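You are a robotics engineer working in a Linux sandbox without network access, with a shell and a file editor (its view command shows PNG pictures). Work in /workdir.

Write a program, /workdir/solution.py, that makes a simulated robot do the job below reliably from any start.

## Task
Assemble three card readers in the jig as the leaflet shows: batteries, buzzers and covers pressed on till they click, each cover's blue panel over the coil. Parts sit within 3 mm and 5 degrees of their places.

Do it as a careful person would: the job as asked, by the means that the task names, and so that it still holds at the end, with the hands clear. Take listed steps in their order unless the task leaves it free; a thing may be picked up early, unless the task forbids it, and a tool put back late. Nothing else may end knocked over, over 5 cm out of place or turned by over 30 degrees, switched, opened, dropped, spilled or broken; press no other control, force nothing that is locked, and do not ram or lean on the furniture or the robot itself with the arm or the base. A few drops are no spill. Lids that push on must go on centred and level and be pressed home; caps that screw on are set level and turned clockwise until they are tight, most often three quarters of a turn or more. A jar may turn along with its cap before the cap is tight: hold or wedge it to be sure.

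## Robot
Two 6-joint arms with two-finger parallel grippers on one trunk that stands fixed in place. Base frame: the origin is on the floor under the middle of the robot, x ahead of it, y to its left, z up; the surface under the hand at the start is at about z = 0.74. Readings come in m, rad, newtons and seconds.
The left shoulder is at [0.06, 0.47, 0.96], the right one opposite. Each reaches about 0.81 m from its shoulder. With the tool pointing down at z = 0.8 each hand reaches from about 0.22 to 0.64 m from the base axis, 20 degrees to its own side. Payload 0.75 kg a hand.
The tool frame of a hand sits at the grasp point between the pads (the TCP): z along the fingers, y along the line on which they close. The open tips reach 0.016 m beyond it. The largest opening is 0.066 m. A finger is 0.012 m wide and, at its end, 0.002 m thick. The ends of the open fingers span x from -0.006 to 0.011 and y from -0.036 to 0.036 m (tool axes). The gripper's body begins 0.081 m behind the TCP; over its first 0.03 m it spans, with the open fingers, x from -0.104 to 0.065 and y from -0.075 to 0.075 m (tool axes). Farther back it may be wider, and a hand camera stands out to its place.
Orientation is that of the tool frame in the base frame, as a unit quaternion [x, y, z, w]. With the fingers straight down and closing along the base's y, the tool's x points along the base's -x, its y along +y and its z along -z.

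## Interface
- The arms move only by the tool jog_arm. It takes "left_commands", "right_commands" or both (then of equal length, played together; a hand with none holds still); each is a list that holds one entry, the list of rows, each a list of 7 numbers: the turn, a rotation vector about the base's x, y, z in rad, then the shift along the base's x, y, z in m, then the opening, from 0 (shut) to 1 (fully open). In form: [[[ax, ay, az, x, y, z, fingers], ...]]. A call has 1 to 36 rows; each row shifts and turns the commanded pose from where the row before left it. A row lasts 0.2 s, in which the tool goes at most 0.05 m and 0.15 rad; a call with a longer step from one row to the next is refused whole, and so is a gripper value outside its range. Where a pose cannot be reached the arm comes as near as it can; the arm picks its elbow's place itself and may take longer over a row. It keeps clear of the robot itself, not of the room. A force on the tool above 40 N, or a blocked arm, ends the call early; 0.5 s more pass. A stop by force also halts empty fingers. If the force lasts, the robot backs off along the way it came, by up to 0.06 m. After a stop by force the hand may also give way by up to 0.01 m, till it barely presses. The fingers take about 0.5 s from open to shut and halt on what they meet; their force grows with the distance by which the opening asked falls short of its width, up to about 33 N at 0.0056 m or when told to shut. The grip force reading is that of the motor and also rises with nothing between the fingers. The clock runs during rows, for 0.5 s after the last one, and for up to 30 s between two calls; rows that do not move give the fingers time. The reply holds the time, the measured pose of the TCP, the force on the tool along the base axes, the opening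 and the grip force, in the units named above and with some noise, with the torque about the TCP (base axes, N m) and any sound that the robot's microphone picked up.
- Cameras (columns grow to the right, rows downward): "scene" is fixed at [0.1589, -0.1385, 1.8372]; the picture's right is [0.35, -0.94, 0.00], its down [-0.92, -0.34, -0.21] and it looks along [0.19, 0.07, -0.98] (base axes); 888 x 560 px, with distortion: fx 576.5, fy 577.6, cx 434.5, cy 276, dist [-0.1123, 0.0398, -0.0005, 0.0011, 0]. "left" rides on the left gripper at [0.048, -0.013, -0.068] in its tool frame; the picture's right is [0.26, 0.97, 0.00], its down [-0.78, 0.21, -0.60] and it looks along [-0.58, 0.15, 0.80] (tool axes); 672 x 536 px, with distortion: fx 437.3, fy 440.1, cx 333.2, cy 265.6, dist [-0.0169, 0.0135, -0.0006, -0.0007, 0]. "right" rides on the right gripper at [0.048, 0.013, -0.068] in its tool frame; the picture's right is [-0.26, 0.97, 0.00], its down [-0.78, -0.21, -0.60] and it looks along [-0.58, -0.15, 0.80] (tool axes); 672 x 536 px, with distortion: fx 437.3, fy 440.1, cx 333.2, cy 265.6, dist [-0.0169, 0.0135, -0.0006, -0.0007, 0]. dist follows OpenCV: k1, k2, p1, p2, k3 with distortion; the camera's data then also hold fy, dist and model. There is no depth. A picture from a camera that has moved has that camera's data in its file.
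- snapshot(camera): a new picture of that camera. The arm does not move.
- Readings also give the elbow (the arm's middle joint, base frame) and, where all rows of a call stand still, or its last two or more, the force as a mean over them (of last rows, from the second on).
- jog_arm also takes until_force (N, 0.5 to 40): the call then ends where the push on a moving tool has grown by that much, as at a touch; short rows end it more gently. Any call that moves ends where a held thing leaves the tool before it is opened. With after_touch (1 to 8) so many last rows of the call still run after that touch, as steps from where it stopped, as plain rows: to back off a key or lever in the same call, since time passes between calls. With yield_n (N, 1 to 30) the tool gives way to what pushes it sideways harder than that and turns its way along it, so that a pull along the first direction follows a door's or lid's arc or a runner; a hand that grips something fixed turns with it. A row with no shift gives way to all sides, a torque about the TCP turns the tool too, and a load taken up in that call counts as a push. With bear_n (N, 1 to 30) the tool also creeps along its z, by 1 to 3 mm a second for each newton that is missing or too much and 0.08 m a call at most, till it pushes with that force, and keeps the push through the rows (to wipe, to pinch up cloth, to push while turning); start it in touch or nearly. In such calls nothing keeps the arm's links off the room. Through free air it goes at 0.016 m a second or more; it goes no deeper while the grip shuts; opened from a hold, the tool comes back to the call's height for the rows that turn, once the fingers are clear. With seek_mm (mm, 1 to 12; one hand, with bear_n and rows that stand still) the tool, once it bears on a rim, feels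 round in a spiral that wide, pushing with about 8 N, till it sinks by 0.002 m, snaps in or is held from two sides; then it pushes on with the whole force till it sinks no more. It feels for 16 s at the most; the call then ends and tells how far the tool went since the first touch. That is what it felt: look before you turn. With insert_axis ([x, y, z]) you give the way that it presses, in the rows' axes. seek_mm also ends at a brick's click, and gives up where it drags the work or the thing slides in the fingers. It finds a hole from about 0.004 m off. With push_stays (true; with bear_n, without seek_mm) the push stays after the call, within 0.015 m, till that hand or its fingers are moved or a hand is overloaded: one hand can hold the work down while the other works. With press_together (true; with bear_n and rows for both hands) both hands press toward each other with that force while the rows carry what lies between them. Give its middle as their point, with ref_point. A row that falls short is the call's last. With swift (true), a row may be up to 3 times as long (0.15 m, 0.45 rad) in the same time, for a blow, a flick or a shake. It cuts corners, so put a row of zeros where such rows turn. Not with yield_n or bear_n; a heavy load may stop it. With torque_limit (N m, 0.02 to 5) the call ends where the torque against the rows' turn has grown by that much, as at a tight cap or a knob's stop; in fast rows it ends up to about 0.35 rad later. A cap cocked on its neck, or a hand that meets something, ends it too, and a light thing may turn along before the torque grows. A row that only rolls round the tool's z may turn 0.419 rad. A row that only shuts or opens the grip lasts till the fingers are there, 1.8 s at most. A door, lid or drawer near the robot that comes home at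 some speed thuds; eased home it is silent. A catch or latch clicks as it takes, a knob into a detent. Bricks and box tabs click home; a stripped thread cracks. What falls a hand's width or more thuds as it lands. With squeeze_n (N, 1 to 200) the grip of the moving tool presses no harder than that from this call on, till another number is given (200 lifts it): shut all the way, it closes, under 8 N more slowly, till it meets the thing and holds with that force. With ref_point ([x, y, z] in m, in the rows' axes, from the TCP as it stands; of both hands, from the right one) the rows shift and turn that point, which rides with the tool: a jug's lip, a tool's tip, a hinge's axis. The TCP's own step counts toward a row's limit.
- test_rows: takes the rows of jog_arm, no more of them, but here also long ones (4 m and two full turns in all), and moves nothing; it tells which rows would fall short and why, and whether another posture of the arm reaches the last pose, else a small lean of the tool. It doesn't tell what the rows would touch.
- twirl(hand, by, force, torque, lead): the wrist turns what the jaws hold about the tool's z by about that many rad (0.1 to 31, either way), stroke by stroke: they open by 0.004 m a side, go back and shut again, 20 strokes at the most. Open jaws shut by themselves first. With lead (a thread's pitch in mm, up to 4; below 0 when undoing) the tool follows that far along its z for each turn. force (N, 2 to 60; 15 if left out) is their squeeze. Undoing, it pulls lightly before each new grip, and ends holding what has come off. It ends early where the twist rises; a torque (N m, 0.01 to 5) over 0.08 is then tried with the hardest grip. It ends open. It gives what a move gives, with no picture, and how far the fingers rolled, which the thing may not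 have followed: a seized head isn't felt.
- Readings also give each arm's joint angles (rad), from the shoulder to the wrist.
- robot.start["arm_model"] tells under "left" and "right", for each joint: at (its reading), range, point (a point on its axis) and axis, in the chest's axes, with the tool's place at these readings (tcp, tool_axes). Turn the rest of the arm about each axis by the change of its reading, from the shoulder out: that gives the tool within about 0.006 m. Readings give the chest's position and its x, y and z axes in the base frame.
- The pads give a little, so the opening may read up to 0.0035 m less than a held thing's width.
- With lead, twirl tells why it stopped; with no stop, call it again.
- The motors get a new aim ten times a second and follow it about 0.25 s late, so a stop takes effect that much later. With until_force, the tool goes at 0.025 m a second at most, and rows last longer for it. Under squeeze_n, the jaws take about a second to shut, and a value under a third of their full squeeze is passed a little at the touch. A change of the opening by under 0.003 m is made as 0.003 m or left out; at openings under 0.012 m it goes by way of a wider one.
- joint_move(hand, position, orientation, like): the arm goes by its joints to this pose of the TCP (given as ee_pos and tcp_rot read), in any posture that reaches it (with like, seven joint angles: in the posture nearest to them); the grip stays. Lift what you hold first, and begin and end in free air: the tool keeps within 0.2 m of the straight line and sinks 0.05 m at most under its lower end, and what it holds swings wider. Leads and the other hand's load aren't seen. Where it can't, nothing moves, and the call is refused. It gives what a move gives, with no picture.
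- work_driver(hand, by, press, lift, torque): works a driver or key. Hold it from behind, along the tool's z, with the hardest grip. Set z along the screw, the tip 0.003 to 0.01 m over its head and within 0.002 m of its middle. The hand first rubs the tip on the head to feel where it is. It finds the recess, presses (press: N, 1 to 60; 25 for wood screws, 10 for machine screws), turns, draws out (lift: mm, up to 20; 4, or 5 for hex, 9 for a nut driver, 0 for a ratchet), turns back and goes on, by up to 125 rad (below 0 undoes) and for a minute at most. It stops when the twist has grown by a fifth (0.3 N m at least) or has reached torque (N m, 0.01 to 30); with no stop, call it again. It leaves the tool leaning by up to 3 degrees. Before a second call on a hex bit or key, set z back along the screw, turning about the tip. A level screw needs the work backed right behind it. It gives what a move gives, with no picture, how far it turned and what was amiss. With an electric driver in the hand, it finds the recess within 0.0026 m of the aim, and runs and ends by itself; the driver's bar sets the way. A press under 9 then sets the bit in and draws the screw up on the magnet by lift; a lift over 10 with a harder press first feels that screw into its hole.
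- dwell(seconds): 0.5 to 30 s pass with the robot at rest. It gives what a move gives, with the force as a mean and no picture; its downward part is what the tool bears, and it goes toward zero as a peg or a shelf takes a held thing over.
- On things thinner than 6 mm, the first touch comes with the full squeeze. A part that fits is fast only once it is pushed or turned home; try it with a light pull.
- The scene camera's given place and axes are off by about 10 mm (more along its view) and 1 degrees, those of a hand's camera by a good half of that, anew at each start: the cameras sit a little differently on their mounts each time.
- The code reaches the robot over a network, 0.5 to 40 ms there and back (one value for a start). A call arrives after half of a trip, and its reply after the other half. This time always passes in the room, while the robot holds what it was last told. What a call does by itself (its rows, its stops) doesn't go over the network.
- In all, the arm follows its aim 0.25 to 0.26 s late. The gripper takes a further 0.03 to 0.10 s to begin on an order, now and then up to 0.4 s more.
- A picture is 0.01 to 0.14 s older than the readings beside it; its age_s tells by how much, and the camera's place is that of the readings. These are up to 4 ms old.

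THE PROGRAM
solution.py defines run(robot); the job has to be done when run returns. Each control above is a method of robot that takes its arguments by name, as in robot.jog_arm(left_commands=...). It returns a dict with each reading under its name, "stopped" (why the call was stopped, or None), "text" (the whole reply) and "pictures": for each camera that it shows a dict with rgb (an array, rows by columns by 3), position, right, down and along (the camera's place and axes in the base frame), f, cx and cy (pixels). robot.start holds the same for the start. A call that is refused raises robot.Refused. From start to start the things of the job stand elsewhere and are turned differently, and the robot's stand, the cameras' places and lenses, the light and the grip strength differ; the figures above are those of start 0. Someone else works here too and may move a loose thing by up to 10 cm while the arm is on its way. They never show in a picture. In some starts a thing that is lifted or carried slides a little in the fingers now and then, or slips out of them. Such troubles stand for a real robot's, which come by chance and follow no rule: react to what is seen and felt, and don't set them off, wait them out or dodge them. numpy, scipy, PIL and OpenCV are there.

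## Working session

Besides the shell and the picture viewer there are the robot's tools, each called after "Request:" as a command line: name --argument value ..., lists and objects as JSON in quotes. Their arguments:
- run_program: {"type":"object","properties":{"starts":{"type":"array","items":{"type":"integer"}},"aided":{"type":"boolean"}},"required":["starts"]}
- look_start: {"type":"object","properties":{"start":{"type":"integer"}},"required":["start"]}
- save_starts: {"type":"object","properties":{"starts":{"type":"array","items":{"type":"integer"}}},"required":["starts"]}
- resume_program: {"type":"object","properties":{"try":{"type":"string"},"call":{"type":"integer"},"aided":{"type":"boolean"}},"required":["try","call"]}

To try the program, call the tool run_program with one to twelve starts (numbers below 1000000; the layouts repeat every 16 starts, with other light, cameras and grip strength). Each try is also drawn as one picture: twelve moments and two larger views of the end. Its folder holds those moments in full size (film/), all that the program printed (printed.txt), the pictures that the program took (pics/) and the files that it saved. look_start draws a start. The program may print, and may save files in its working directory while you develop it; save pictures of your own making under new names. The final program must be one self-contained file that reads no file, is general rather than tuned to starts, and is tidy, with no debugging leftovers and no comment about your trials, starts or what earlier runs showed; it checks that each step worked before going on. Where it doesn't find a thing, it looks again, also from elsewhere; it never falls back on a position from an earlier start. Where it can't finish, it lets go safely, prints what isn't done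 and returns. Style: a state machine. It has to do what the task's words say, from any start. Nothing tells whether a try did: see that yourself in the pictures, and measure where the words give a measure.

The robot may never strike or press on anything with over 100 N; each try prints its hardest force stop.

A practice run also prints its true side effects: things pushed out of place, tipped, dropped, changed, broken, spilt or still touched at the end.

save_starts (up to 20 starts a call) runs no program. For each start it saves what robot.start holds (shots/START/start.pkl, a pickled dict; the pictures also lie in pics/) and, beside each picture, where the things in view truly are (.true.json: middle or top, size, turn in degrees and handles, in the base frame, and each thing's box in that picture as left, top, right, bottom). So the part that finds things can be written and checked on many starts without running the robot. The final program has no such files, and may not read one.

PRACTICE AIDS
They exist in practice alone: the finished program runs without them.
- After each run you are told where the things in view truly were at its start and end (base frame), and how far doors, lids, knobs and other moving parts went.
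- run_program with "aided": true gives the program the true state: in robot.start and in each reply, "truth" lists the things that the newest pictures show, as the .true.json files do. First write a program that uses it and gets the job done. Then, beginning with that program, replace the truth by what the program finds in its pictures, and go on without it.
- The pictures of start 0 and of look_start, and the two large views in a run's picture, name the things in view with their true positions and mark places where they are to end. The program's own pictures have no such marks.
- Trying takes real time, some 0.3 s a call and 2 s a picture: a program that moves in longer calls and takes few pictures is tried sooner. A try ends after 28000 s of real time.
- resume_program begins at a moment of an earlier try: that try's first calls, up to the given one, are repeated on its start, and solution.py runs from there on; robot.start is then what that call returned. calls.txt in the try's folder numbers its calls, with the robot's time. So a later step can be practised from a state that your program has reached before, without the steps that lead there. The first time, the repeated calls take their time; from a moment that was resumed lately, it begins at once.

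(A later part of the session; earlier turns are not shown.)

```bash
cd /workdir; cat src/d_view.py src/e_kin.py src/f_find.py
```

```text
# ------------------------------------------------------------------ vision

CONTRAST = np.array([[0.33, 0.34, 0.33], [0.9, 0.0, -0.9], [-0.6, 1.2, -0.6]], np.float32)


class View:
    """A picture with its lens. `pose` is the camera's frame (right, down, along) in the base frame."""

    def __init__(self, picture):
        self.rgb = np.ascontiguousarray(picture['rgb'])
        self.size = np.array(self.rgb.shape[1::-1])
        self.focal = np.array([picture['f'], picture.get('fy', picture['f'])])
        self.centre = np.array([picture['cx'], picture['cy']])
        self.dist = np.array(picture.get('dist', np.zeros(5)), float)
        axes = np.array([picture['right'], picture['down'], picture['along']]).T
        self.given = frame(picture['position'], Rotation.from_matrix(axes).as_matrix())
        self.pose = self.given
        smooth = cv2.GaussianBlur(self.rgb.astype(np.float32), (0, 0), 0.7)
        self.tones = smooth @ CONTRAST.T * np.float32(130 / max(np.percentile(smooth[::4, ::4].mean(2), 70), 40))

    def pixels(self, points):
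        """Pixels of points given in the camera's frame."""
        flat = np.clip(points[..., :2] / np.maximum(points[..., 2:], 1e-4), -1.3, 1.3)
        x, y = flat[..., 0], flat[..., 1]
        k1, k2, p1, p2, k3 = self.dist
        r2 = x * x + y * y
        gain = 1 + r2 * (k1 + r2 * (k2 + r2 * k3))
        bent = np.stack([x * gain + 2 * p1 * x * y + p2 * (r2 + 2 * x * x),
                         y * gain + p1 * (r2 + 2 * y * y) + 2 * p2 * x * y], -1)
        return bent * self.focal + self.centre

    def rays(self, pixels):
        """Rays of unit depth through pixels, in the camera's frame."""
        lens = np.array([[self.focal[0], 0, self.centre[0]], [0, self.focal[1], self.centre[1]], [0, 0, 1]])
        flat = cv2.undistortPoints(np.array(pixels, float).reshape(-1, 1, 2), lens, self.dist)[:, 0]
        return np.c_[flat, np.ones(len(flat))]

    def inside(self, pixels, border=0):
        return ((pixels >= border) & (pixels <= self.size - 1 - border)).all(-1)

    def on_plane(self, pixels, z):
        rays = self.rays(pixels) @ self.pose[:3, :3].T
        return self.pose[:3, 3] + rays * ((z - self.pose[2, 3]) / np.minimum(rays[:, 2], -1e-3))[:, None]


def first_hits(scene, rays):
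    """Casts camera rays into a scene: a list of (shape, its pose in the camera's frame)."""
    depth, paint = np.full(len(rays), np.inf), np.zeros(len(rays), int)
    normal, owner = np.zeros((len(rays), 3)), np.full(len(rays), -1)
    for number, (shape, pose) in enumerate(scene):
        d, p, n = shape.cast(inv(pose)[:3, 3], rays @ pose[:3, :3])
        closer = d < depth
        depth[closer], paint[closer], owner[closer] = d[closer], p[closer], number
        normal[closer] = n[closer] @ pose[:3, :3].T
    return depth, paint, normal, owner


class Outline:
    """Points on the visible edges of one shape of a scene, with the change of tone expected across each."""

    def __init__(self, view, scene, number, pitch=6.0, margin=5.0):
        shape, pose = scene[number]
        eye = inv(pose)[:3, 3]
        distance = max(norm(np.clip(eye, shape.low, shape.high) - eye), 0.05)
        edge, fraction = shape.outline(eye, pitch * distance / view.focal[0])
        points, tangents = shape.along(edge, fraction)
        seen = carry(pose, points)
        keep = (seen[:, 2] > 0.015) & view.inside(view.pixels(seen), 4)
        edge, fraction, points, tangents, seen = (a[keep] for a in (edge, fraction, points, tangents, seen))
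        across = np.c_[self.normals(view, pose, points, tangents) / view.focal, np.zeros(len(points))]
        rays = seen / seen[:, 2:]
        hits = first_hits(scene, np.vstack([rays - 0.6 * across, rays + 0.6 * across]))
        depth, paint, normal, owner = (a.reshape(2, len(points), *a.shape[1:]) for a in hits)
        up = view.pose[2, :3]
        normal[owner < 0] = up
        tone = PAINT_RGB[paint] * (0.74 + 0.26 * (normal @ up))[..., None]
        with np.errstate(invalid='ignore'):
            drop = np.nan_to_num(depth - depth.min(0), posinf=1.0)
        tone *= np.where(drop > 0.002, 0.88, 1.0)[..., None]
        change = (tone[1] - tone[0]) @ CONTRAST.T
        slack = 0.0006 + 0.006 * seen[:, 2]
        keep = (depth.min(0) > seen[:, 2] - 2 * slack) & (norm(change) > 8)
        keep &= ((owner == number) & (np.abs(depth - seen[:, 2]) < 2 * slack)).any(0)
        others = [item for k, item in enumerate(scene) if k != number]
        if others and margin:
            for offset in ((1, 0), (-1, 0), (0, 1), (0, -1)):
                near = first_hits(others, rays[keep] + np.r_[margin * np.array(offset) / view.focal, 0])[0]
                keep[keep] = near > seen[keep, 2] - 0.004
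        self.edge, self.fraction = edge[keep], fraction[keep]
        self.points, self.tangents, self.change = points[keep], tangents[keep], change[keep]
        self.open_air = (owner < 0).any(0)[keep]

    @staticmethod
    def normals(view, pose, points, tangents):
        way = unit(view.pixels(carry(pose, points + 1e-4 * tangents)) - view.pixels(carry(pose, points)))
        return np.c_[way[:, 1], -way[:, 0]]

    def responses(self, view, pose, reach):
        """How well the picture shows each edge at whole pixel offsets across it."""
        pixels = view.pixels(carry(pose, self.points))
        normals = self.normals(view, pose, self.points, self.tangents)
        offsets = np.arange(-reach - 2, reach + 3)
        grid = pixels[:, None] + offsets[:, None] * normals[:, None]
        sideways = np.c_[-normals[:, 1], normals[:, 0]][:, None]
        profile = sum(cv2.remap(view.tones, (grid + k * sideways).astype(np.float32), None, cv2.INTER_LINEAR,
                                borderMode=cv2.BORDER_REPLICATE) for k in (-1.5, 0, 1.5)) / 3
        slope = (profile[:, 2:] - profile[:, :-2]) / 2
        agreement = (slope * unit(self.change)[:, None]).sum(-1)
        response = np.maximum(agreement, 0) * np.sqrt(np.maximum(agreement, 0) / (norm(slope) + 1e-6))
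        return pixels, normals, response

    def match(self, view, pose, reach):
        """The nearest fitting edge of the picture for each point: pixels, normals and weights."""
        if len(self.points) == 0:
            return np.zeros((0, 2)), np.zeros((0, 2)), np.zeros(0)
        pixels, normals, response = self.responses(view, pose, reach)
        before, here, after = response[:, :-2], response[:, 1:-1], response[:, 2:]
        offsets = np.arange(-reach, reach + 1)
        expected = np.clip(0.22 * norm(self.change), 4, 25)[:, None]
        merit = np.minimum(here / expected, 1 + 0.15 * here / expected) * ((here >= before) & (here > after))
        best = (merit * np.exp(-0.5 * (offsets / (0.8 * reach)) ** 2)).argmax(1)
        rows = np.arange(len(best))
        a, b, c = before[rows, best], here[rows, best], after[rows, best]
        offset = offsets[best] + np.clip(0.5 * (a - c) / np.minimum(a - 2 * b + c, -1e-6), -0.5, 0.5)
        weight = np.clip((b - 1.5) / 8, 0, 1) * np.clip(merit[rows, best] * 2 - 0.3, 0, 1)
        return pixels + offset[:, None] * normals, normals, weight


def edge_terms(view, pose, points, found, normals):
    """Distances in pixels from projected points to their edges, and their rates for a step in the shape's frame."""
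    seen = carry(pose, points)
    miss = ((view.pixels(seen) - found) * normals).sum(1)
    pull = normals * view.focal / seen[:, 2:]
    pull = np.c_[pull, -(pull * seen[:, :2]).sum(1) / seen[:, 2]] @ pose[:3, :3]
    return miss, np.c_[pull, np.cross(points, pull)]



# -------------------------------------------------------------- kinematics

UPPER_ARM = np.array([0.0596, 0.0, 0.3])
FOREARM, HAND_LENGTH = 0.3, 0.1997
UPPER_LENGTH, UPPER_BEND = norm(UPPER_ARM), np.arctan2(UPPER_ARM[0], UPPER_ARM[2])
JOINT_SLOTS = [0, 1, 3, 4, 5, 6]
JOINT_SIGNS = {'left': np.array([-1, 1, 1, -1, 1, -1]), 'right': np.ones(6)}
JOINT_LOW = np.array([-3.0, -1.75, 0.44, -2.9, 0.3, -2.98])
JOINT_HIGH = np.array([3.0, 1.17, 3.0, 2.9, 2.13, 2.98])


class Kinematics:
    """One arm: waist, shoulder, elbow and a spherical wrist."""

    def __init__(self, shoulder):
        self.shoulder = np.array(shoulder, float)

    def links(self, joints):
        """The tool's pose, and a point on and the direction of each joint's axis."""
        waist = rot_z(joints[0])
        upper, fore = waist @ rot_y(joints[1]), waist @ rot_y(joints[1] + joints[2])
        hand = fore @ rot_z(joints[3]) @ rot_y(joints[4])
        elbow = self.shoulder + upper @ UPPER_ARM
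        wrist = elbow + FOREARM * fore[:, 2]
        tool = frame(wrist + HAND_LENGTH * hand[:, 2], hand @ rot_z(joints[5]))
        points = np.array([self.shoulder, self.shoulder, elbow, wrist, wrist, wrist])
        return tool, points, np.array([UP, waist[:, 1], waist[:, 1], fore[:, 2], hand[:, 1], hand[:, 2]])

    def tool(self, joints):
        return self.links(joints)[0]

    def jacobian(self, joints, point=None):
        """Velocity of a point that rides with the tool, and the tool's spin, per joint; base axes."""
        tool, points, axes = self.links(joints)
        return np.vstack([np.cross(axes, (tool[:3, 3] if point is None else point) - points).T, axes.T])

    def solve(self, poses):
        """The joints for one pose of the tool or many, elbow up; out of reach, the elbow is straight."""
        reach = poses[..., :3, 3] - HAND_LENGTH * poses[..., :3, 2] - self.shoulder
        waist = np.arctan2(reach[..., 1], reach[..., 0])
        cosine = (norm(reach) ** 2 - UPPER_LENGTH ** 2 - FOREARM ** 2) / (2 * UPPER_LENGTH * FOREARM)
        bend = np.arccos(np.clip(cosine, -1, 1))
        lean = np.arctan2(norm(reach[..., :2]), reach[..., 2])
        lean = lean - np.arctan2(FOREARM * np.sin(bend), UPPER_LENGTH + FOREARM * np.cos(bend))
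        around, down = waist[..., None], (lean + bend)[..., None]
        outward = np.cos(around) * poses[..., 0, :3] + np.sin(around) * poses[..., 1, :3]
        y = np.cos(around) * poses[..., 1, :3] - np.sin(around) * poses[..., 0, :3]
        x = np.cos(down) * outward - np.sin(down) * poses[..., 2, :3]
        z = np.sin(down) * outward + np.cos(down) * poses[..., 2, :3]
        return np.stack([waist, lean - UPPER_BEND, bend + UPPER_BEND, np.arctan2(y[..., 2], x[..., 2]),
                         np.arccos(np.clip(z[..., 2], -1, 1)), np.arctan2(z[..., 1], -z[..., 0])], -1)


def hand_down(yaw=0.0, pitch=0.0, roll=0.0):
    """Fingers down and the camera toward -x; leaned so that they point toward +x by `pitch`, then rolled and turned."""
    return rot_z(yaw) @ rot_x(roll) @ rot_y(np.pi - pitch)


# Lightness, redness and blueness as log ratios to the bench's colour: means, then spreads.
COLOURS = {
    'table': ((-0.08, 0.0, 0.0), (0.25, 0.05, 0.06)),
    'grey': ((-0.12, -0.14, 0.19), (0.28, 0.04, 0.05)),
    'white': ((0.36, -0.12, 0.14), (0.14, 0.04, 0.05)),
    'navy': ((-0.5, -0.36, 0.6), (0.25, 0.08, 0.10)),
    'blue': ((-0.2, -0.5, 0.53), (0.25, 0.08, 0.09)),
    'sky': ((0.15, -0.52, 0.39), (0.22, 0.09, 0.07)),
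    'yellow': ((0.1, 0.02, -0.7), (0.35, 0.08, 0.3)),
    'green': ((0.1, -0.19, -0.14), (0.3, 0.06, 0.11)),
    'black': ((-1.0, -0.1, 0.17), (0.3, 0.07, 0.12)),
}
LOOKS_LIKE = {'grey': ['grey'], 'shade': ['grey'], 'white': ['white', 'grey'], 'gold': ['yellow', 'table'],
              'navy': ['navy', 'blue'], 'blue': ['blue', 'navy'], 'sky': ['sky'], 'yellow': ['yellow'],
              'green': ['green'], 'pale': ['green'], 'black': ['black']}
KEY_PAINT = {'jig': 'blue', 'chassis': 'grey', 'board': 'green', 'battery': 'sky', 'buzzer': 'black', 'cover': 'white'}
CELL = {'jig': 4 * MM, 'chassis': 2 * MM, 'board': 1.5 * MM, 'battery': MM, 'buzzer': MM, 'cover': 2 * MM}


def colour_features(rgb):
    logs = np.log(cv2.GaussianBlur(rgb.astype(np.float32), (0, 0), 1.1) + 6)
    return np.dstack([logs[..., 1], logs[..., 0] - logs[..., 1], logs[..., 2] - logs[..., 1]])


def bench_colour(features, known=None):
    light, red, blue = features[::3, ::3].reshape(-1, 3).T
    wood = (red - blue > 0.17) & (red - blue < 0.7) & (red > 0.03) & (blue < -0.03) & (light > 4.2)
    if wood.mean() < (0.002 if known is None else 0.12):
        return np.array([4.9, 0.14, -0.17]) if known is None else known
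    return np.array([np.percentile(light[wood], 60), np.median(red[wood]), np.median(blue[wood])])


def colour_chances(features, bench):
    """For each colour class a map of how likely each pixel belongs to it."""
    relative = features - bench.astype(np.float32)
    odds = {}
    for name, (mean, spread) in COLOURS.items():
        square = cv2.transform(((relative - np.float32(mean)) / np.float32(spread)) ** 2, np.ones((1, 3), np.float32))
        odds[name] = (1 + square / 8) ** -5.5 / np.float32(np.prod(spread))
    total = sum(odds.values()) + np.float32(0.3)
    return {name: value / total for name, value in odds.items()}


def fill_shape(image, shape, pose, to_pixels, values=None):
    """Paints the solids of a shape into an image, from the lowest up."""
    points = carry(pose, np.vstack(shape.corners))
    bounds = np.cumsum([0] + [len(c) for c in shape.corners])
    pixels = np.round(np.clip(to_pixels(points), -3000, 3000) * 8).astype(np.int32)
    for k in np.argsort(np.maximum.reduceat(points[:, 2], bounds[:-1]), kind='stable'):
        hull = cv2.convexHull(pixels[bounds[k]:bounds[k + 1]])
        cv2.fillConvexPoly(image, hull, 1 if values is None else int(values[k]), 8, 3)
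    return image


class Plan:
    """A picture's colour classes, laid out on a level plane."""

    def __init__(self, view, low, high, z, cell):
        self.view, self.low, self.z, self.cell = view, np.array(low), z, cell
        xs, ys = (np.arange(a, b, cell) for a, b in zip(low, high))
        points = carry(inv(view.pose), np.dstack([*np.meshgrid(xs, ys), np.full((len(ys), len(xs)), z)]))
        self.grid = view.pixels(points).astype(np.float32)
        self.shown = (self.lay(view.clear, 0) > 0.9) & (points[..., 2] > 0.02)
        self.maps = {}

    def lay(self, image, outside):
        return cv2.remap(image, self.grid, None, cv2.INTER_LINEAR, borderValue=outside)

    def chance(self, classes):
        """+1 where the picture shows one of these classes, -1 where it shows another, 0 where it is hidden."""
        key = tuple(classes)
        if key not in self.maps:
            chance = sum(self.view.chances[name] * weight for name, weight in zip(classes, (1, 0.7)))
            self.maps[key] = (2 * self.lay(chance, 0) - 1) * self.shown
        return self.maps[key]

    def stencil(self, shape, pose, grounds):
        """The parts of a shape's picture on this plane, centred on its origin: (classes, mask) pairs."""
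        eye, edge = self.view.pose[:3, 3], max(2, round(0.005 / self.cell))

        def to_cells(points):
            flat = eye + (points - eye) * ((self.z - eye[2]) / np.minimum(points[:, 2:] - eye[2], -0.01))
            return (flat[:, :2] - pose[:2, 3]) / self.cell

        half = int(min(np.abs(to_cells(carry(pose, np.vstack(shape.corners)))).max(), 70)) + edge + 2
        image = np.zeros((2 * half + 1,) * 2, np.uint8)
        fill_shape(image, shape, pose, lambda points: to_cells(points) + half, shape.paints + 1)
        body = (image > 0).astype(np.uint8)
        ring = cv2.dilate(body, np.ones((2 * edge + 1,) * 2, np.uint8)) > body
        groups = {}
        for name, classes in LOOKS_LIKE.items():
            groups[tuple(classes)] = groups.get(tuple(classes), False) | (image == PAINT_INDEX[name] + 1)
        return [(classes, mask) for classes, mask in groups.items() if mask.any()] + [(grounds, ring)], half

    def scores(self, shape, pose, grounds, box):
        """How well the shape, turned as in `pose`, fits with its origin on each cell of a box of the plane."""
        parts, half = self.stencil(shape, pose, grounds)
        total, weights = 0, 0
        for classes, mask in parts:
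            padded = np.pad(self.chance(classes), half)[box[1]:box[3] + 2 * half, box[0]:box[2] + 2 * half]
            weight = mask.sum() ** 0.6
            total = total + weight / mask.sum() * cv2.matchTemplate(padded, mask.astype(np.float32), cv2.TM_CCORR)
            weights += weight
        return total / weights


def candidates(view, kind, low, high, rest, yaws, grounds=('table',), least=0.25):
    """Poses in an area, best first, at which the picture's colours fit a part that lies as `rest` says."""
    shape, cell = SHAPES[kind], CELL[kind]
    top = carry(rest, np.vstack(shape.corners))[:, 2]
    size = np.sort(shape.high - shape.low)
    plan = Plan(view, np.array(low) - size[2] / 2, np.array(high) + size[2] / 2, (top.min() + 2 * top.max()) / 3, cell)
    width = int(0.7 * size[1] / cell) | 1
    dense = cv2.blur(np.maximum(plan.chance(LOOKS_LIKE[KEY_PAINT[kind]]), 0), (width, width))
    count, _, boxes, centres = cv2.connectedComponentsWithStats((dense > 0.25).astype(np.uint8))
    found = []
    for (x, y, w, h, _), centre in zip(boxes[1:], centres[1:]):
        box = [max(x - width, 0), max(y - width, 0), min(x + w + width, dense.shape[1]),
               min(y + h + width, dense.shape[0])]
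        turned = [frame(np.r_[plan.low + centre * cell, 0], rot_z(yaw)) @ rest for yaw in yaws]
        scores = np.array([plan.scores(shape, pose, grounds, box) for pose in turned])
        for _ in range(3):
            k, row, column = np.unravel_index(scores.argmax(), scores.shape)
            if scores[k, row, column] < least:
                break
            place = plan.low + (np.array([column, row]) + box[:2]) * cell
            if np.all((place > low) & (place < high)):
                found.append((scores[k, row, column], frame(np.r_[place, rest[2, 3]], turned[k][:3, :3])))
            scores[:, max(row - width, 0):row + width + 1, max(column - width, 0):column + width + 1] = -1
    return sorted(found, key=lambda item: -item[0])
```

```bash
cd /workdir; cat src/g_fit.py src/h_arm.py
```

```text
EDGE_NOISE = 1.2
SHAPE_ERROR = spread_of(0.15, 0.15)
RANDOM = np.random.default_rng(0)


class Fit:
    """A shape's pose in the camera's frame, fitted to a picture's edges under a prior about `expected`."""

    def __init__(self, view, shape, others, start, expected, prior, reaches, open_air=False):
        pose, outline, stiffness = start, None, np.linalg.inv(prior)
        for number, reach in enumerate(reaches):
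            if number % 2 == 0:
                outline = Outline(view, [(shape, pose)] + others, 0)
            found, normals, weight = outline.match(view, pose, reach)
            counted = outline.open_air if open_air else np.ones(len(weight), bool)
            for _ in range(4):
                miss, rates = edge_terms(view, pose, outline.points, found, normals)
                trust = counted * weight / (1 + (miss / (0.3 * reach)) ** 2) ** 1.5 / EDGE_NOISE ** 2
                self.information, away = rates.T @ (rates * trust[:, None]), six_of(inv(expected) @ pose)
                self.pull = self.information @ away - rates.T @ (trust * miss)
                pose = pose @ step(np.linalg.solve(self.information + stiffness, self.pull) - away)
        self.pose, self.count = pose, counted.sum()
        self.surprise = away @ stiffness @ away
        self.quality = (counted & (np.abs(miss) < 1.2) & (weight > 0.1)).sum() / max(self.count, 1)
        self.merit = self.quality * min(1, self.count / 25) - 0.003 * self.surprise


def likely_starts(view, outline, pose, prior, rates, spread):
    """Searches the prior by sampling for poses at which the outline meets many edges."""
    reach = int(min(3.5 * spread + 4, 110))
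    response = outline.responses(view, pose, reach)[2]
    response = np.minimum(response / np.clip(0.22 * norm(outline.change), 4, 25)[:, None], 1).astype(np.float32)
    root, rows = np.linalg.cholesky(prior), np.arange(len(rates))
    samples, moves = 1.3 * RANDOM.normal(size=(2500, 6)), rates @ root
    for scale in (0.4, 0.2, 0.1, 0.05):
        width = max(1, min(round(0.6 * scale * spread), 8))
        soft = cv2.blur(cv2.dilate(response, np.ones((1, 2 * width + 1), np.uint8)), (2 * width + 1, 1))
        columns = np.clip(np.round(samples @ moves.T).astype(int) + reach + 1, 0, 2 * reach + 2)
        scores = soft[rows, columns].mean(1) - 0.003 * (samples ** 2).sum(1)
        elite = samples[np.argsort(-scores)[:40]]
        samples = np.vstack([elite, np.repeat(elite, 25, 0) + scale * RANDOM.normal(size=(1000, 6))])
    distinct = []
    for sample in elite:
        if all(np.abs(moves @ (sample - other)).mean() > 3 for other in distinct):
            distinct.append(sample)
    return [pose @ step(root @ sample) for sample in distinct[:2]]


def fit_shape(view, shape, others, expected, prior):
    """The best fit of a shape near its expected pose, or None if too little of it shows."""
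    outline = Outline(view, [(shape, expected)] + others, 0, pitch=9 if shape.radius > 0.03 else 5)
    if len(outline.points) < 8:
        return None
    pixels, normals, _ = outline.responses(view, expected, 0)
    rates = edge_terms(view, expected, outline.points, pixels, normals)[1]
    spread = np.sqrt(np.percentile(((rates @ prior) * rates).sum(1), 80))
    fits = [Fit(view, shape, others, expected, expected, prior, (np.clip(round(2 * spread), 4, 9), 4, 3))]
    if spread > 2 or fits[0].quality < 0.55:
        reaches = (10, 6, 4, 3, 3) if spread > 8 else (5, 4, 3)
        fits += [Fit(view, shape, others, start, expected, prior, reaches)
                 for start in likely_starts(view, outline, expected, prior, rates, max(spread, 2))]
    return max(fits, key=lambda fit: fit.merit)


def colour_check(view, shape, others, pose):
    """The share of a shape that should show in a picture, and how well the colours there agree with it."""
    corners = carry(pose, np.vstack(shape.corners))
    flat = np.clip(corners[:, :2] / np.maximum(corners[:, 2:], 0.02), -1.3, 1.3)
    grid = np.meshgrid(*np.linspace(flat.min(0), flat.max(0), 24).T)
    rays = np.c_[grid[0].ravel(), grid[1].ravel(), np.ones(24 * 24)]
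    depth, paint = first_hits([(shape, pose)], rays)[:2]
    pixels = view.pixels(rays)
    shown = (depth < first_hits(others, rays)[0]) & view.inside(pixels, 2)
    if shown.sum() < 4:
        return 0.0, 0.0
    columns, rows = np.round(pixels[shown]).astype(int).T
    agreement = np.zeros(len(rows))
    for name, classes in LOOKS_LIKE.items():
        agreement += (paint[shown] == PAINT_INDEX[name]) * sum(view.chances[c][rows, columns] for c in classes)
    return shown.sum() / np.isfinite(depth).sum(), agreement.mean()


def fit_fingers(view, shape, given):
    """The tool's pose in the camera's frame, from the dark outline of the open fingers."""
    light = cv2.GaussianBlur(view.rgb.max(2).astype(np.float32), (0, 0), 1.5)
    dark = np.clip((0.5 * np.percentile(light, 70) - light) / 15, -1, 1)[:400:4, ::4]

    def cover(pose):
        mask = fill_shape(np.zeros(dark.shape, np.uint8), shape, pose, lambda points: view.pixels(points) / 4)
        return dark[mask > 0].sum()

    pose = given
    for stride, counts in ((5 * MM, (3, 3, 6)), (2 * MM, (2, 2, 3))):
        shifts = np.stack(np.meshgrid(*(np.arange(-n, n + 1) for n in counts)), -1).reshape(-1, 3) * stride
        pose = max((shifted(pose, shift) for shift in shifts), key=cover)
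    pose = Fit(view, shape, [], pose, pose, np.diag(spread_of(8, 0.05) ** 2), (20, 12, 8, 6), open_air=True).pose
    return Fit(view, shape, [], pose, given, np.diag(spread_of(10, 0.5) ** 2), (6, 4, 3, 3), open_air=True)


# ------------------------------------------------------------------ belief

class Belief:
    """A Kalman filter over the joints' offsets, the cameras' mounts and the poses of all things."""

    def __init__(self):
        self.members, self.covariance = [], np.zeros((0, 0))

    def slot(self, member):
        return 6 * self.members.index(member) + np.arange(6)

    def reset(self, member, spread):
        if member not in self.members:
            self.members.append(member)
            self.covariance = np.pad(self.covariance, (0, 6))
        slot = self.slot(member)
        self.covariance[slot] = self.covariance[:, slot] = 0
        self.loosen(member, spread)

    def loosen(self, member, spread):
        slot = self.slot(member)
        self.covariance[np.ix_(slot, slot)] += np.diag(spread ** 2) if spread.ndim == 1 else spread

    def forget(self, member):
        slot = self.slot(member)
        self.covariance = np.delete(np.delete(self.covariance, slot, 0), slot, 1)
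        self.members.remove(member)

    def matrix(self, rates):
        matrix = np.zeros((6, len(self.covariance)))
        for member, block in rates:
            matrix[:, self.slot(member)] += block
        return matrix

    def doubt(self, rates):
        matrix = self.matrix(rates)
        return matrix @ self.covariance @ matrix.T

    def fuse(self, rates, information, pull, floor=SHAPE_ERROR):
        """Takes in a measurement of a pose that depends on the members by `rates`."""
        soften = np.linalg.inv(np.eye(6) + information * floor ** 2)
        information, pull, matrix = soften @ information, soften @ pull, self.matrix(rates)
        link = self.covariance @ matrix.T
        gain = link @ np.linalg.inv(np.eye(6) + information @ matrix @ link)
        self.covariance -= gain @ information @ link.T
        self.covariance = (self.covariance + self.covariance.T) / 2
        for member, change in zip(self.members, (gain @ pull).reshape(-1, 6)):
            member.value = member.value + change if member.value.ndim == 1 else member.value @ step(change)


class Body:
    """A frame whose pose in its parent's frame the belief keeps up to date."""

    def __init__(self, belief, pose, spread, parent=None):
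        self.belief = belief
        self.put(pose, spread, parent)

    def put(self, pose, spread, parent=None):
        self.parent, self.value = parent, pose if parent is None else inv(parent.pose) @ pose
        self.belief.reset(self, spread)

    @property
    def pose(self):
        return self.value if self.parent is None else self.parent.pose @ self.value

    def links(self, pose):
        """How a frame that rides with this one steps, for a step of each member that carries it."""
        own = [(self, adjoint(inv(pose) @ self.pose))]
        return own if self.parent is None else own + self.parent.links(pose)


class Thing(Body):
    """The jig or a part. Its parent is the arm that holds it or the thing that it sits in, if any."""

    def __init__(self, belief, kind, pose, spread):
        super().__init__(belief, pose, spread)
        self.kind, self.shape, self.failures = kind, SHAPES[kind], 0

    @property
    def middle(self):
        return carry(self.pose, self.shape.middle)

    @property
    def doubt(self):
        slot = self.belief.slot(self)[:2]
        return np.sqrt(self.belief.covariance[slot, slot].max())

    @property
    def loose(self):
        return self.parent is None and self.kind not in ('jig', 'leaflet')


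# -------------------------------------------------------------------- arms

WIDEST = 0.066
STIFFNESS = np.array([43.0, 265.0, 227.0, 10.0, 37.0, 10.0])
OFFSET_SPREAD = np.array([25, 10, 12, 60, 25, 25]) * 1e-3
OFFSET_DRIFT = np.array([0.4, 0.4, 0.6, 0.8, 0.8, 0.8]) * 1e-3
ERROR_WEIGHTS = np.array([1, 1, 1, 0.05, 0.05, 0.1])


class Trouble(Exception):
    """A step did not work out."""


class Arm:
    """One arm with its camera. Its value in the belief is what the true joint angles differ from the readings."""

    def __init__(self, robot, name, belief):
        self.robot, self.name, self.belief = robot, name, belief
        self.side = 1 if name == 'left' else -1
        start = robot.start
        self.kinematics = Kinematics(np.add(start['arm_model'][name]['point'][1], start['chest position']))
        self.value = np.zeros(6)
        belief.reset(self, OFFSET_SPREAD)
        self.read(start)
        self.camera = Body(belief, View(start['pictures'][name]).given, spread_of((5, 5, 10), 0.5), self)
        self.aim, self.grip, self.held, self.clicks, self.still = self.joints.copy(), 1.0, None, 0, 2
        self.sag = np.array([0, 19, 4, 0, 2, 0]) * 1e-3
        self.play = np.array([2.5, 14, 7, 3, 3, 3]) * 1e-3
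        self.bench_colour, self.calibrated, self.parked, self.in_step = None, False, False, False

    def read(self, reply):
        """Takes the joints from a reply, sharpened by its finer reading of the tool's pose."""
        self.width = reply[f'{self.name}_gripper_width']
        joints = np.array(reply[f'{self.name}_joint angles'])[JOINT_SLOTS] * JOINT_SIGNS[self.name]
        told = frame(reply[f'{self.name}_ee_pos'], Rotation.from_quat(reply[f'{self.name}_tcp_rot']).as_matrix())
        weights = np.repeat([6.0, 0.5], 3)
        rates = self.kinematics.jacobian(joints) * weights[:, None]
        error = pose_error(self.kinematics.tool(joints), told) * weights
        self.joints = joints + np.linalg.solve(rates.T @ rates + np.eye(6), rates.T @ error)

    def tool(self, joints):
        return self.kinematics.tool(joints + self.value)

    @property
    def pose(self):
        return self.tool(self.joints)

    def jacobian(self, point):
        return self.kinematics.jacobian(self.joints + self.value, point)

    def links(self, pose):
        rates = self.jacobian(pose[:3, 3])
        return [(self, np.vstack([pose[:3, :3].T @ rates[:3], pose[:3, :3].T @ rates[3:]]))]

    def solve(self, poses):
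        return self.kinematics.solve(poses) - self.value

    def reaches(self, poses, slack=0.0):
        joints = self.solve(poses)
        return ((joints > JOINT_LOW - slack) & (joints < JOINT_HIGH + slack)).all(-1)

    def aim_for(self, joints, change):
        """The aim that brings the joints to rest here, against weight and friction, when they come by this change."""
        lever = 0.62 * np.sin(joints[1] + UPPER_BEND) + 0.38 * np.sin(joints[1] + joints[2])
        load = np.array([1, max(0.35, 1.2 * lever), 1, 1, 1, 1])
        return joints + load * (self.play * np.clip(change / 0.0008, -1, 1) - self.sag)

    def jog(self, rows):
        """Plays rows of turn and shift. False if the robot ended the call early."""
        for first in range(0, len(rows), 36):
            commands = [[[*map(float, row), self.grip] for row in rows[first:first + 36]]]
            reply = self.robot.jog_arm(**{f'{self.name}_commands': commands})
            self.read(reply)
            self.clicks += 'click' in reply['text']
            if reply['stopped'] or 'out of reach' in reply['text']:
                self.in_step = False
                return False
        return True

    def sync(self):
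        """Makes the robot's commanded pose known again, in free air."""
        self.aim = self.aim_for(np.clip(self.joints, JOINT_LOW, JOINT_HIGH), np.zeros(6))
        pose = self.kinematics.tool(self.aim)
        self.read(self.robot.joint_move(hand=self.name, position=pose[:3, 3].tolist(),
                                        orientation=Rotation.from_matrix(pose[:3, :3]).as_quat().tolist()))
        self.in_step, self.still = True, 0

    def send(self, aims, rest=0, stride=0.04):
        """Moves the aim through these joint angles, then waits `rest` rows."""
        rows, before = [], self.joints
        for aim in aims:
            aim = np.clip(aim, JOINT_LOW - [0.04, 0.04, 0.16, 0.04, 0.15, 0.06], JOINT_HIGH + 0.06)
            whole = pose_error(self.kinematics.tool(self.aim), self.kinematics.tool(aim))
            count = int(max(norm(whole[:3]) / stride, norm(whole[3:]) / 0.13, np.abs(aim - self.aim).max() / 0.12)) + 1
            while True:
                poses = [self.kinematics.tool(joints) for joints in np.linspace(self.aim, aim, count + 1)]
                steps = np.array([np.roll(pose_error(a, b), 3) for a, b in zip(poses, poses[1:])])
                if norm(steps[:, :3]).max() < 0.145 and norm(steps[:, 3:]).max() < 0.047:
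                    break
                count += 1 + count // 8
            rows, self.aim = rows + list(steps), aim
        self.still = rest if rows else self.still + rest
        if not self.jog(rows + [np.zeros(6)] * rest):
            raise Trouble(f'the {self.name} arm was stopped on its way')
        self.belief.loosen(self, OFFSET_DRIFT * min(1.0, norm(self.joints - before)) ** 0.5)

    def follow(self, path, rest=1, stride=0.04):
        """Goes through a list of joint angles."""
        changes = np.diff([self.joints, *path], axis=0)
        self.send([self.aim_for(joints, change) for joints, change in zip(path, changes)], rest, stride)

    def line(self, goal, rest=1, stride=0.02):
        """Goes straight to a pose close by."""
        start = self.pose
        error = pose_error(start, goal)
        shares = np.linspace(0, 1, int(norm(error[:3]) / 0.012) + 2)[1:]
        poses = [frame(start[:3, 3] + k * error[:3], spin(k * error[3:]) @ start[:3, :3]) for k in shares]
        self.follow(list(self.solve(np.array(poses))), rest, stride)

    def settle(self, goal, point=(0, 0, 0), tolerance=0.5 * MM, height=MM, tries=5):
        """Brings the tool, and above all a point that rides with it, to a pose close by. Returns the error left."""
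        for attempt in range(tries + 1):
            here = self.pose @ frame(point)
            error = pose_error(here, goal @ frame(point))
            worst = max(norm(error[:2]) / tolerance, abs(error[2]) / height, abs(error[5]) * 0.06 / tolerance,
                        norm(error[3:5]) * 0.035 / tolerance)
            if worst < 1 or attempt == tries or (attempt > 1 and norm(error[:3]) > 5 * MM):
                return error
            rates = self.jacobian(here[:3, 3]) * ERROR_WEIGHTS[:, None]
            change = np.linalg.solve(rates.T @ rates + 0.012 ** 2 * np.eye(6), rates.T @ (error * ERROR_WEIGHTS))
            wanted = self.joints + change
            self.follow([wanted], rest=int(norm(error[:3]) > 3 * MM))
            missed = np.clip(self.joints - wanted, -0.006, 0.006)
            self.sag += 0.5 * missed * (np.abs(change) > 0.0008)

    def lean(self, joints, point, force):
        """The aim at which the arm, held at these joints, pushes with a force at a point."""
        torque = self.kinematics.jacobian(joints + self.value, point)[:3].T @ force
        return self.aim_for(joints, torque * 0.002) + torque / STIFFNESS

    def relax(self):
        self.send([self.aim_for(self.joints, np.zeros(6))])

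    def open(self, width):
        grip = float(np.clip(width / WIDEST, 0, 1))
        if grip != self.grip:
            self.grip = grip
            self.send([], rest=1)
        for _ in range(2):
            if grip > 0 and abs(self.width - grip * WIDEST) > 2.5 * MM:
                self.send([], rest=2)
```

```bash
cd /workdir; cat src/i_world.py; cat dev/x2.py
```

```text
# ------------------------------------------------------------------- world

AREA_LOW, AREA_HIGH = np.array([0.17, -0.76]), np.array([0.78, 0.76])
MAP_CELL = 5 * MM
FOAM_HEIGHT = 11 * MM
SYMMETRY = {'jig': 1, 'chassis': 1, 'board': 1, 'battery': 2, 'buzzer': 24, 'cover': 1}
SEARCH_YAWS = {'jig': np.arange(-110, -69, 4) * DEG, 'battery': np.arange(0, 180, 12) * DEG, 'buzzer': [0.0]}
LYING = spread_of((40, 40, 0.3), (0.2, 0.2, 30))
NUDGED = spread_of((5, 5, 0.1), (0.1, 0.1, 6))
SLIPPED = spread_of((1, 3, 3), (6, 2, 2))
STEADY = spread_of(0.5, 0.5)


class World:
    """What the robot knows: its arms, the things that it has seen, and where the bench is bare."""

    def __init__(self, robot):
        self.robot, self.belief = robot, Belief()
        self.arms = [Arm(robot, name, self.belief) for name in ('left', 'right')]
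        self.things, self.jig, self.leaflet = [], None, None
        self.cells = np.dstack(np.meshgrid(*(np.arange(a, b, MAP_CELL) for a, b in zip(AREA_LOW, AREA_HIGH))))
        self.bare = np.zeros(self.cells.shape[:2], bool)

    def loose(self, kind):
        return [thing for thing in self.things if thing.kind == kind and thing.loose]

    def count(self, kind):
        return sum(thing.kind == kind for thing in self.things)

    def add_jig(self, jig):
        """The leaflet stands somewhere behind the jig."""
        behind = levelled(jig.pose) @ frame([0, 0.165, TABLE_Z - jig.pose[2, 3]])
        self.jig, self.leaflet = jig, Thing(self.belief, 'leaflet', behind, spread_of((35, 14, 0.5), (0.7, 0.2, 3)))
        self.things.append(self.leaflet)

    def forget(self, thing):
        self.things.remove(thing)
        self.belief.forget(thing)

    def overlaps(self, kind, pose):
        """Whether a part at this pose would take up much of the room of a thing that is known."""
        shape = SHAPES[kind]
        for thing in self.things:
            if isinstance(thing.parent, Arm) or thing is self.leaflet:
                continue
            between = inv(thing.pose) @ pose
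            for a, b, way in ((shape, thing.shape, between), (thing.shape, shape, inv(between))):
                points = carry(way, a.middle + (a.high - a.low) * np.c_[rect(-0.3, 0.3, -0.3, 0.3), np.zeros(4)])
                inside = (points > b.low - [0, 0, 0.02]) & (points < b.high + [0, 0, 0.005])
                if inside.all(1).any():
                    return True
        return False

    def look(self, arm):
        if arm.still < 2:
            arm.send([], rest=2 - arm.still)
        return Sight(self, arm, self.robot.snapshot(camera=arm.name)['pictures'][arm.name])


class Sight:
    """One picture of a hand's camera, and what it adds to the belief."""

    def __init__(self, world, arm, picture):
        self.world, self.belief, self.arm, self.view = world, world.belief, arm, View(picture)
        features = colour_features(self.view.rgb)
        arm.bench_colour = bench_colour(features, arm.bench_colour)
        self.view.chances = colour_chances(features, arm.bench_colour)
        self.fingers = fingers_shape(arm.width + (1.5 * MM if arm.held else 0))
        if not arm.calibrated and arm.width > 0.06:
            fit = fit_fingers(self.view, self.fingers, inv(arm.camera.value))
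            if fit.quality > 0.6:
                self.belief.fuse([(arm.camera, -adjoint(arm.camera.value))], fit.information, fit.pull,
                                 spread_of(0.25, 0.25))
                arm.calibrated = True
        self.view.pose = arm.camera.pose
        self.seen = set()

    def in_camera(self, pose):
        return inv(self.arm.camera.pose) @ pose

    def shows(self, thing):
        x, y, z = carry(inv(self.arm.camera.pose), thing.middle)
        reach = 1.3 * thing.shape.radius
        return z + reach > 0.02 and abs(x) < 0.8 * z + reach and abs(y) < 0.63 * z + reach

    def scene(self, thing):
        """The fingers and the things that may hide this one or lie behind it."""
        eye = self.arm.camera.pose[:3, 3]

        def cone(other):
            distance = norm(other.middle - eye)
            return (other.middle - eye) / distance, np.arcsin(min(other.shape.radius / distance, 1))

        way, angle = cone(thing)
        scene = [(self.fingers, inv(self.arm.camera.value))]
        for other in self.world.things:
            other_way, other_angle = cone(other)
            if other is not thing and np.arccos(min(way @ other_way, 1)) < angle + other_angle:
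                scene.append((other.shape, self.in_camera(other.pose)))
        return scene

    def rates(self, thing):
        pose = thing.pose
        return thing.links(pose) + [(member, -block) for member, block in self.arm.camera.links(pose)]

    def fit(self, thing, spread=STEADY):
        """Fits a thing's shape where it is believed to be, allowing for this much more than the belief's doubt."""
        prior = self.belief.doubt(self.rates(thing)) + np.diag(spread ** 2 + STEADY ** 2)
        return fit_shape(self.view, thing.shape, self.scene(thing), self.in_camera(thing.pose), prior)

    def accept(self, thing, fit):
        floor = SHAPE_ERROR * (15 if thing.kind == 'leaflet' else 1)
        self.belief.fuse(self.rates(thing), fit.information, fit.pull, floor)
        self.view.pose = self.arm.camera.pose
        self.seen.add(thing)

    def colours(self, thing, pose=None):
        return colour_check(self.view, thing.shape, self.scene(thing),
                            self.in_camera(thing.pose) if pose is None else pose)

    def measure(self, thing, spread=None):
        """Sharpens the belief with a thing that shows where it should or, within `spread`, where it has got to."""
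        fit = self.fit(thing)
        if spread is not None and fit and (fit.quality < 0.72 or fit.surprise > 9):
            wider = self.fit(thing, spread)
            if wider.merit > max(fit.merit + 0.03, 0.55):
                self.belief.loosen(thing, spread)
                fit = wider
        if fit is None or fit.merit < 0.5 or self.colours(thing, fit.pose)[1] < 0.3:
            return False
        self.accept(thing, fit)
        return True

    def review(self, centre=None, radius=1.0):
        """Measures the things around a place, and forgets the loose ones that are plainly not there."""
        eye = self.arm.camera.pose[:3, 3]
        for thing in sorted(self.world.things, key=lambda t: (t.loose, -t.shape.radius / norm(t.middle - eye))):
            far = centre is not None and norm((thing.middle - centre)[:2]) > radius + min(thing.shape.radius, 0.06)
            if far or thing in self.seen or isinstance(thing.parent, Arm) or not self.shows(thing):
                continue
            if thing.loose:
                self.belief.loosen(thing, 0.04 * NUDGED)
            if self.colours(thing)[0] > 0.2 and not self.measure(thing, NUDGED if thing.loose else None):
                share, agreement = self.colours(thing)
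                if thing.loose and share > 0.6 and (agreement < 0.3 or norm(thing.middle - eye) < 0.2):
                    self.world.forget(thing)
        return self

    def unhidden(self, things):
        """A mask of the picture without the fingers and these things."""
        mask = fill_shape(np.zeros(self.view.rgb.shape[:2], np.uint8), self.fingers, inv(self.arm.camera.value),
                          self.view.pixels)
        for thing in things:
            if self.shows(thing):
                fill_shape(mask, thing.shape, self.in_camera(thing.pose), self.view.pixels)
        return 1 - cv2.dilate(mask, np.ones((7, 7), np.uint8)).astype(np.float32)

    def discover(self, centre=None, radius=0.42):
        """Finds things that are not known yet around a place, and notes where the bench is bare."""
        world = self.world
        centre = self.view.pose[:3, 3] if centre is None else centre
        low, high = np.maximum(centre[:2] - radius, AREA_LOW), np.minimum(centre[:2] + radius, AREA_HIGH)
        self.view.clear = self.unhidden([self.arm.held] if self.arm.held else [])
        for kind in ('jig', 'cover', 'chassis', 'board', 'battery', 'buzzer'):
            if kind == 'jig' and world.jig:
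                continue
            rest = frame([0, 0, TABLE_Z + FOAM_HEIGHT * (kind == 'board')])
            yaws = SEARCH_YAWS.get(kind, np.arange(0, 360, 10) * DEG)
            grounds = ('black', 'table') if kind == 'board' else ('table',)
            for _, pose in candidates(self.view, kind, low, high, rest, yaws, grounds, 0.15 if kind == 'jig' else 0.22):
                if not world.overlaps(kind, pose) and not (kind == 'jig' and world.jig):
                    self.examine(kind, pose)
        plan = Plan(self.view, AREA_LOW, AREA_HIGH, TABLE_Z, MAP_CELL)
        world.bare |= (plan.chance(['table']) > 0) & (norm(world.cells - self.view.pose[:2, 3]) < 0.4)
        return self

    def examine(self, kind, pose):
        """Keeps a guess at a thing if the picture's edges bear it out."""
        distance = norm(pose[:3, 3] - self.view.pose[:3, 3])
        lying = LYING + spread_of((0, 0, {'board': 7, 'jig': 1.5}.get(kind, 0)), 0)
        near = np.minimum(lying, spread_of((2 + 10 * distance,) * 2 + (7,), 6) * (1 + (kind == 'jig')))
        trials = []
        for turn in (0, np.pi) if kind in ('chassis', 'board') else (0,):
            thing = Thing(self.belief, kind, pose @ frame(rotation=rot_z(turn)), lying)
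            own = np.diag(near ** 2) + self.belief.doubt(self.rates(thing)[1:]) * np.outer(*[[0, 0, 1, 1, 1, 0]] * 2)
            fit = fit_shape(self.view, thing.shape, self.scene(thing), self.in_camera(thing.pose), own + np.diag(STEADY ** 2))
            if fit and fit.merit > 0.6:
                share, agreement = self.colours(thing, fit.pose)
                if share > 0.4 and agreement > 0.45:
                    trials.append((fit.merit, thing.value, fit))
            self.belief.forget(thing)
        if trials:
            _, pose, fit = max(trials, key=lambda trial: trial[0])
            thing = Thing(self.belief, kind, pose, lying)
            self.accept(thing, fit)
            self.world.things.append(thing)
            if kind == 'jig':
                self.world.add_jig(thing)
                self.measure(self.world.leaflet)
GRID=np.stack(np.meshgrid(*[np.arange(-14,15)*0.0005]*3),-1).reshape(-1,3); GRID=GRID[norm(GRID)>0.00105]
def nudge(arm,error,point,st,par):
    gain,ridge,play=par; play=np.array(play)*1e-3
    d=arm.joints-arm.aim; moved=arm.joints-st['q']
    low=np.where(moved>0.001,d,np.where(moved<-0.001,d-play,np.clip(st.get('low',d-play/2),d-play,d)))
    st['low'],st['q']=low,arm.joints
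    da=GRID@np.linalg.inv(arm.kinematics.jacobian(arm.aim))[:,:3].T
    dq=np.clip(0,da+low-d,da+low+play-d)
    miss=(error*[gain,gain,1,.5,.5,.5]-dq@arm.jacobian(point).T)*[1,1,0.5,0.02,0.02,0.05]
    t=GRID[np.argmin((miss**2).sum(1)+ridge**2*(GRID**2).sum(1))]
    arm.aim=arm.kinematics.solve(shifted(arm.kinematics.tool(arm.aim),t)); arm.jog([np.r_[0,0,0,t]])
VAR={'e':(1,0.08,[4,24,14,4,3,3]),'f':(0.7,0.15,[3,20,12,4,2,3]),'g':(0.0,0.15,[3,20,12,4,2,3])}
def run(robot):
    R=_R[0]=Rec(robot); W=World(R); arm=W.arms[0]; out=[]
    arm.sync(); W.arms[1].sync(); W.arms[1].follow([W.arms[1].solve(frame([0.28,-0.47,0.97],hand_down()))])
    rng=np.random.default_rng(int(abs(robot.start['left_ee_pos'][0])*1e5)); pt=np.array([0.003,0,0.02])
    try:
      for name,pose in (('A',frame([0.47,0.15,0.83],hand_down(0,5*DEG))),('B',frame([0.50,0.0,0.83],hand_down(-20*DEG,20*DEG))),('C',frame([0.35,0.3,0.83],hand_down(60*DEG,-10*DEG)))):
        for v in 'efgefg':
            par=VAR[v]
            goal=shifted(pose,rng.normal(size=3)*[.01,.01,.002]); arm.follow([arm.solve(shifted(goal,0.035*UP+rng.normal(size=3)*.003))],rest=1)
            st={'q':arm.joints}
            arm.line(shifted(goal,0.011*UP)); tr=[]; level=0.006; 
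            for k in range(22):
                here=arm.pose@frame(pt); e=pose_error(here,goal@frame(pt)); tr.append(e.copy()); lat=norm(e[:2])
                if level>0 and lat<0.0005 and -e[2]<level+0.001: level=0; tr.append(np.full(6,np.nan))
                if level==0 and e[2]>-0.0005: break
                e[2]=np.clip(e[2]+level,-0.002,0)
                nudge(arm,e,here[:3,3],st,par if level==0 or v!='g' else VAR['f'])
            out.append((name,v,np.array(tr)))
    except BaseException: print(traceback.format_exc())
    pickle.dump(out,open('out.pkl','wb'))
```

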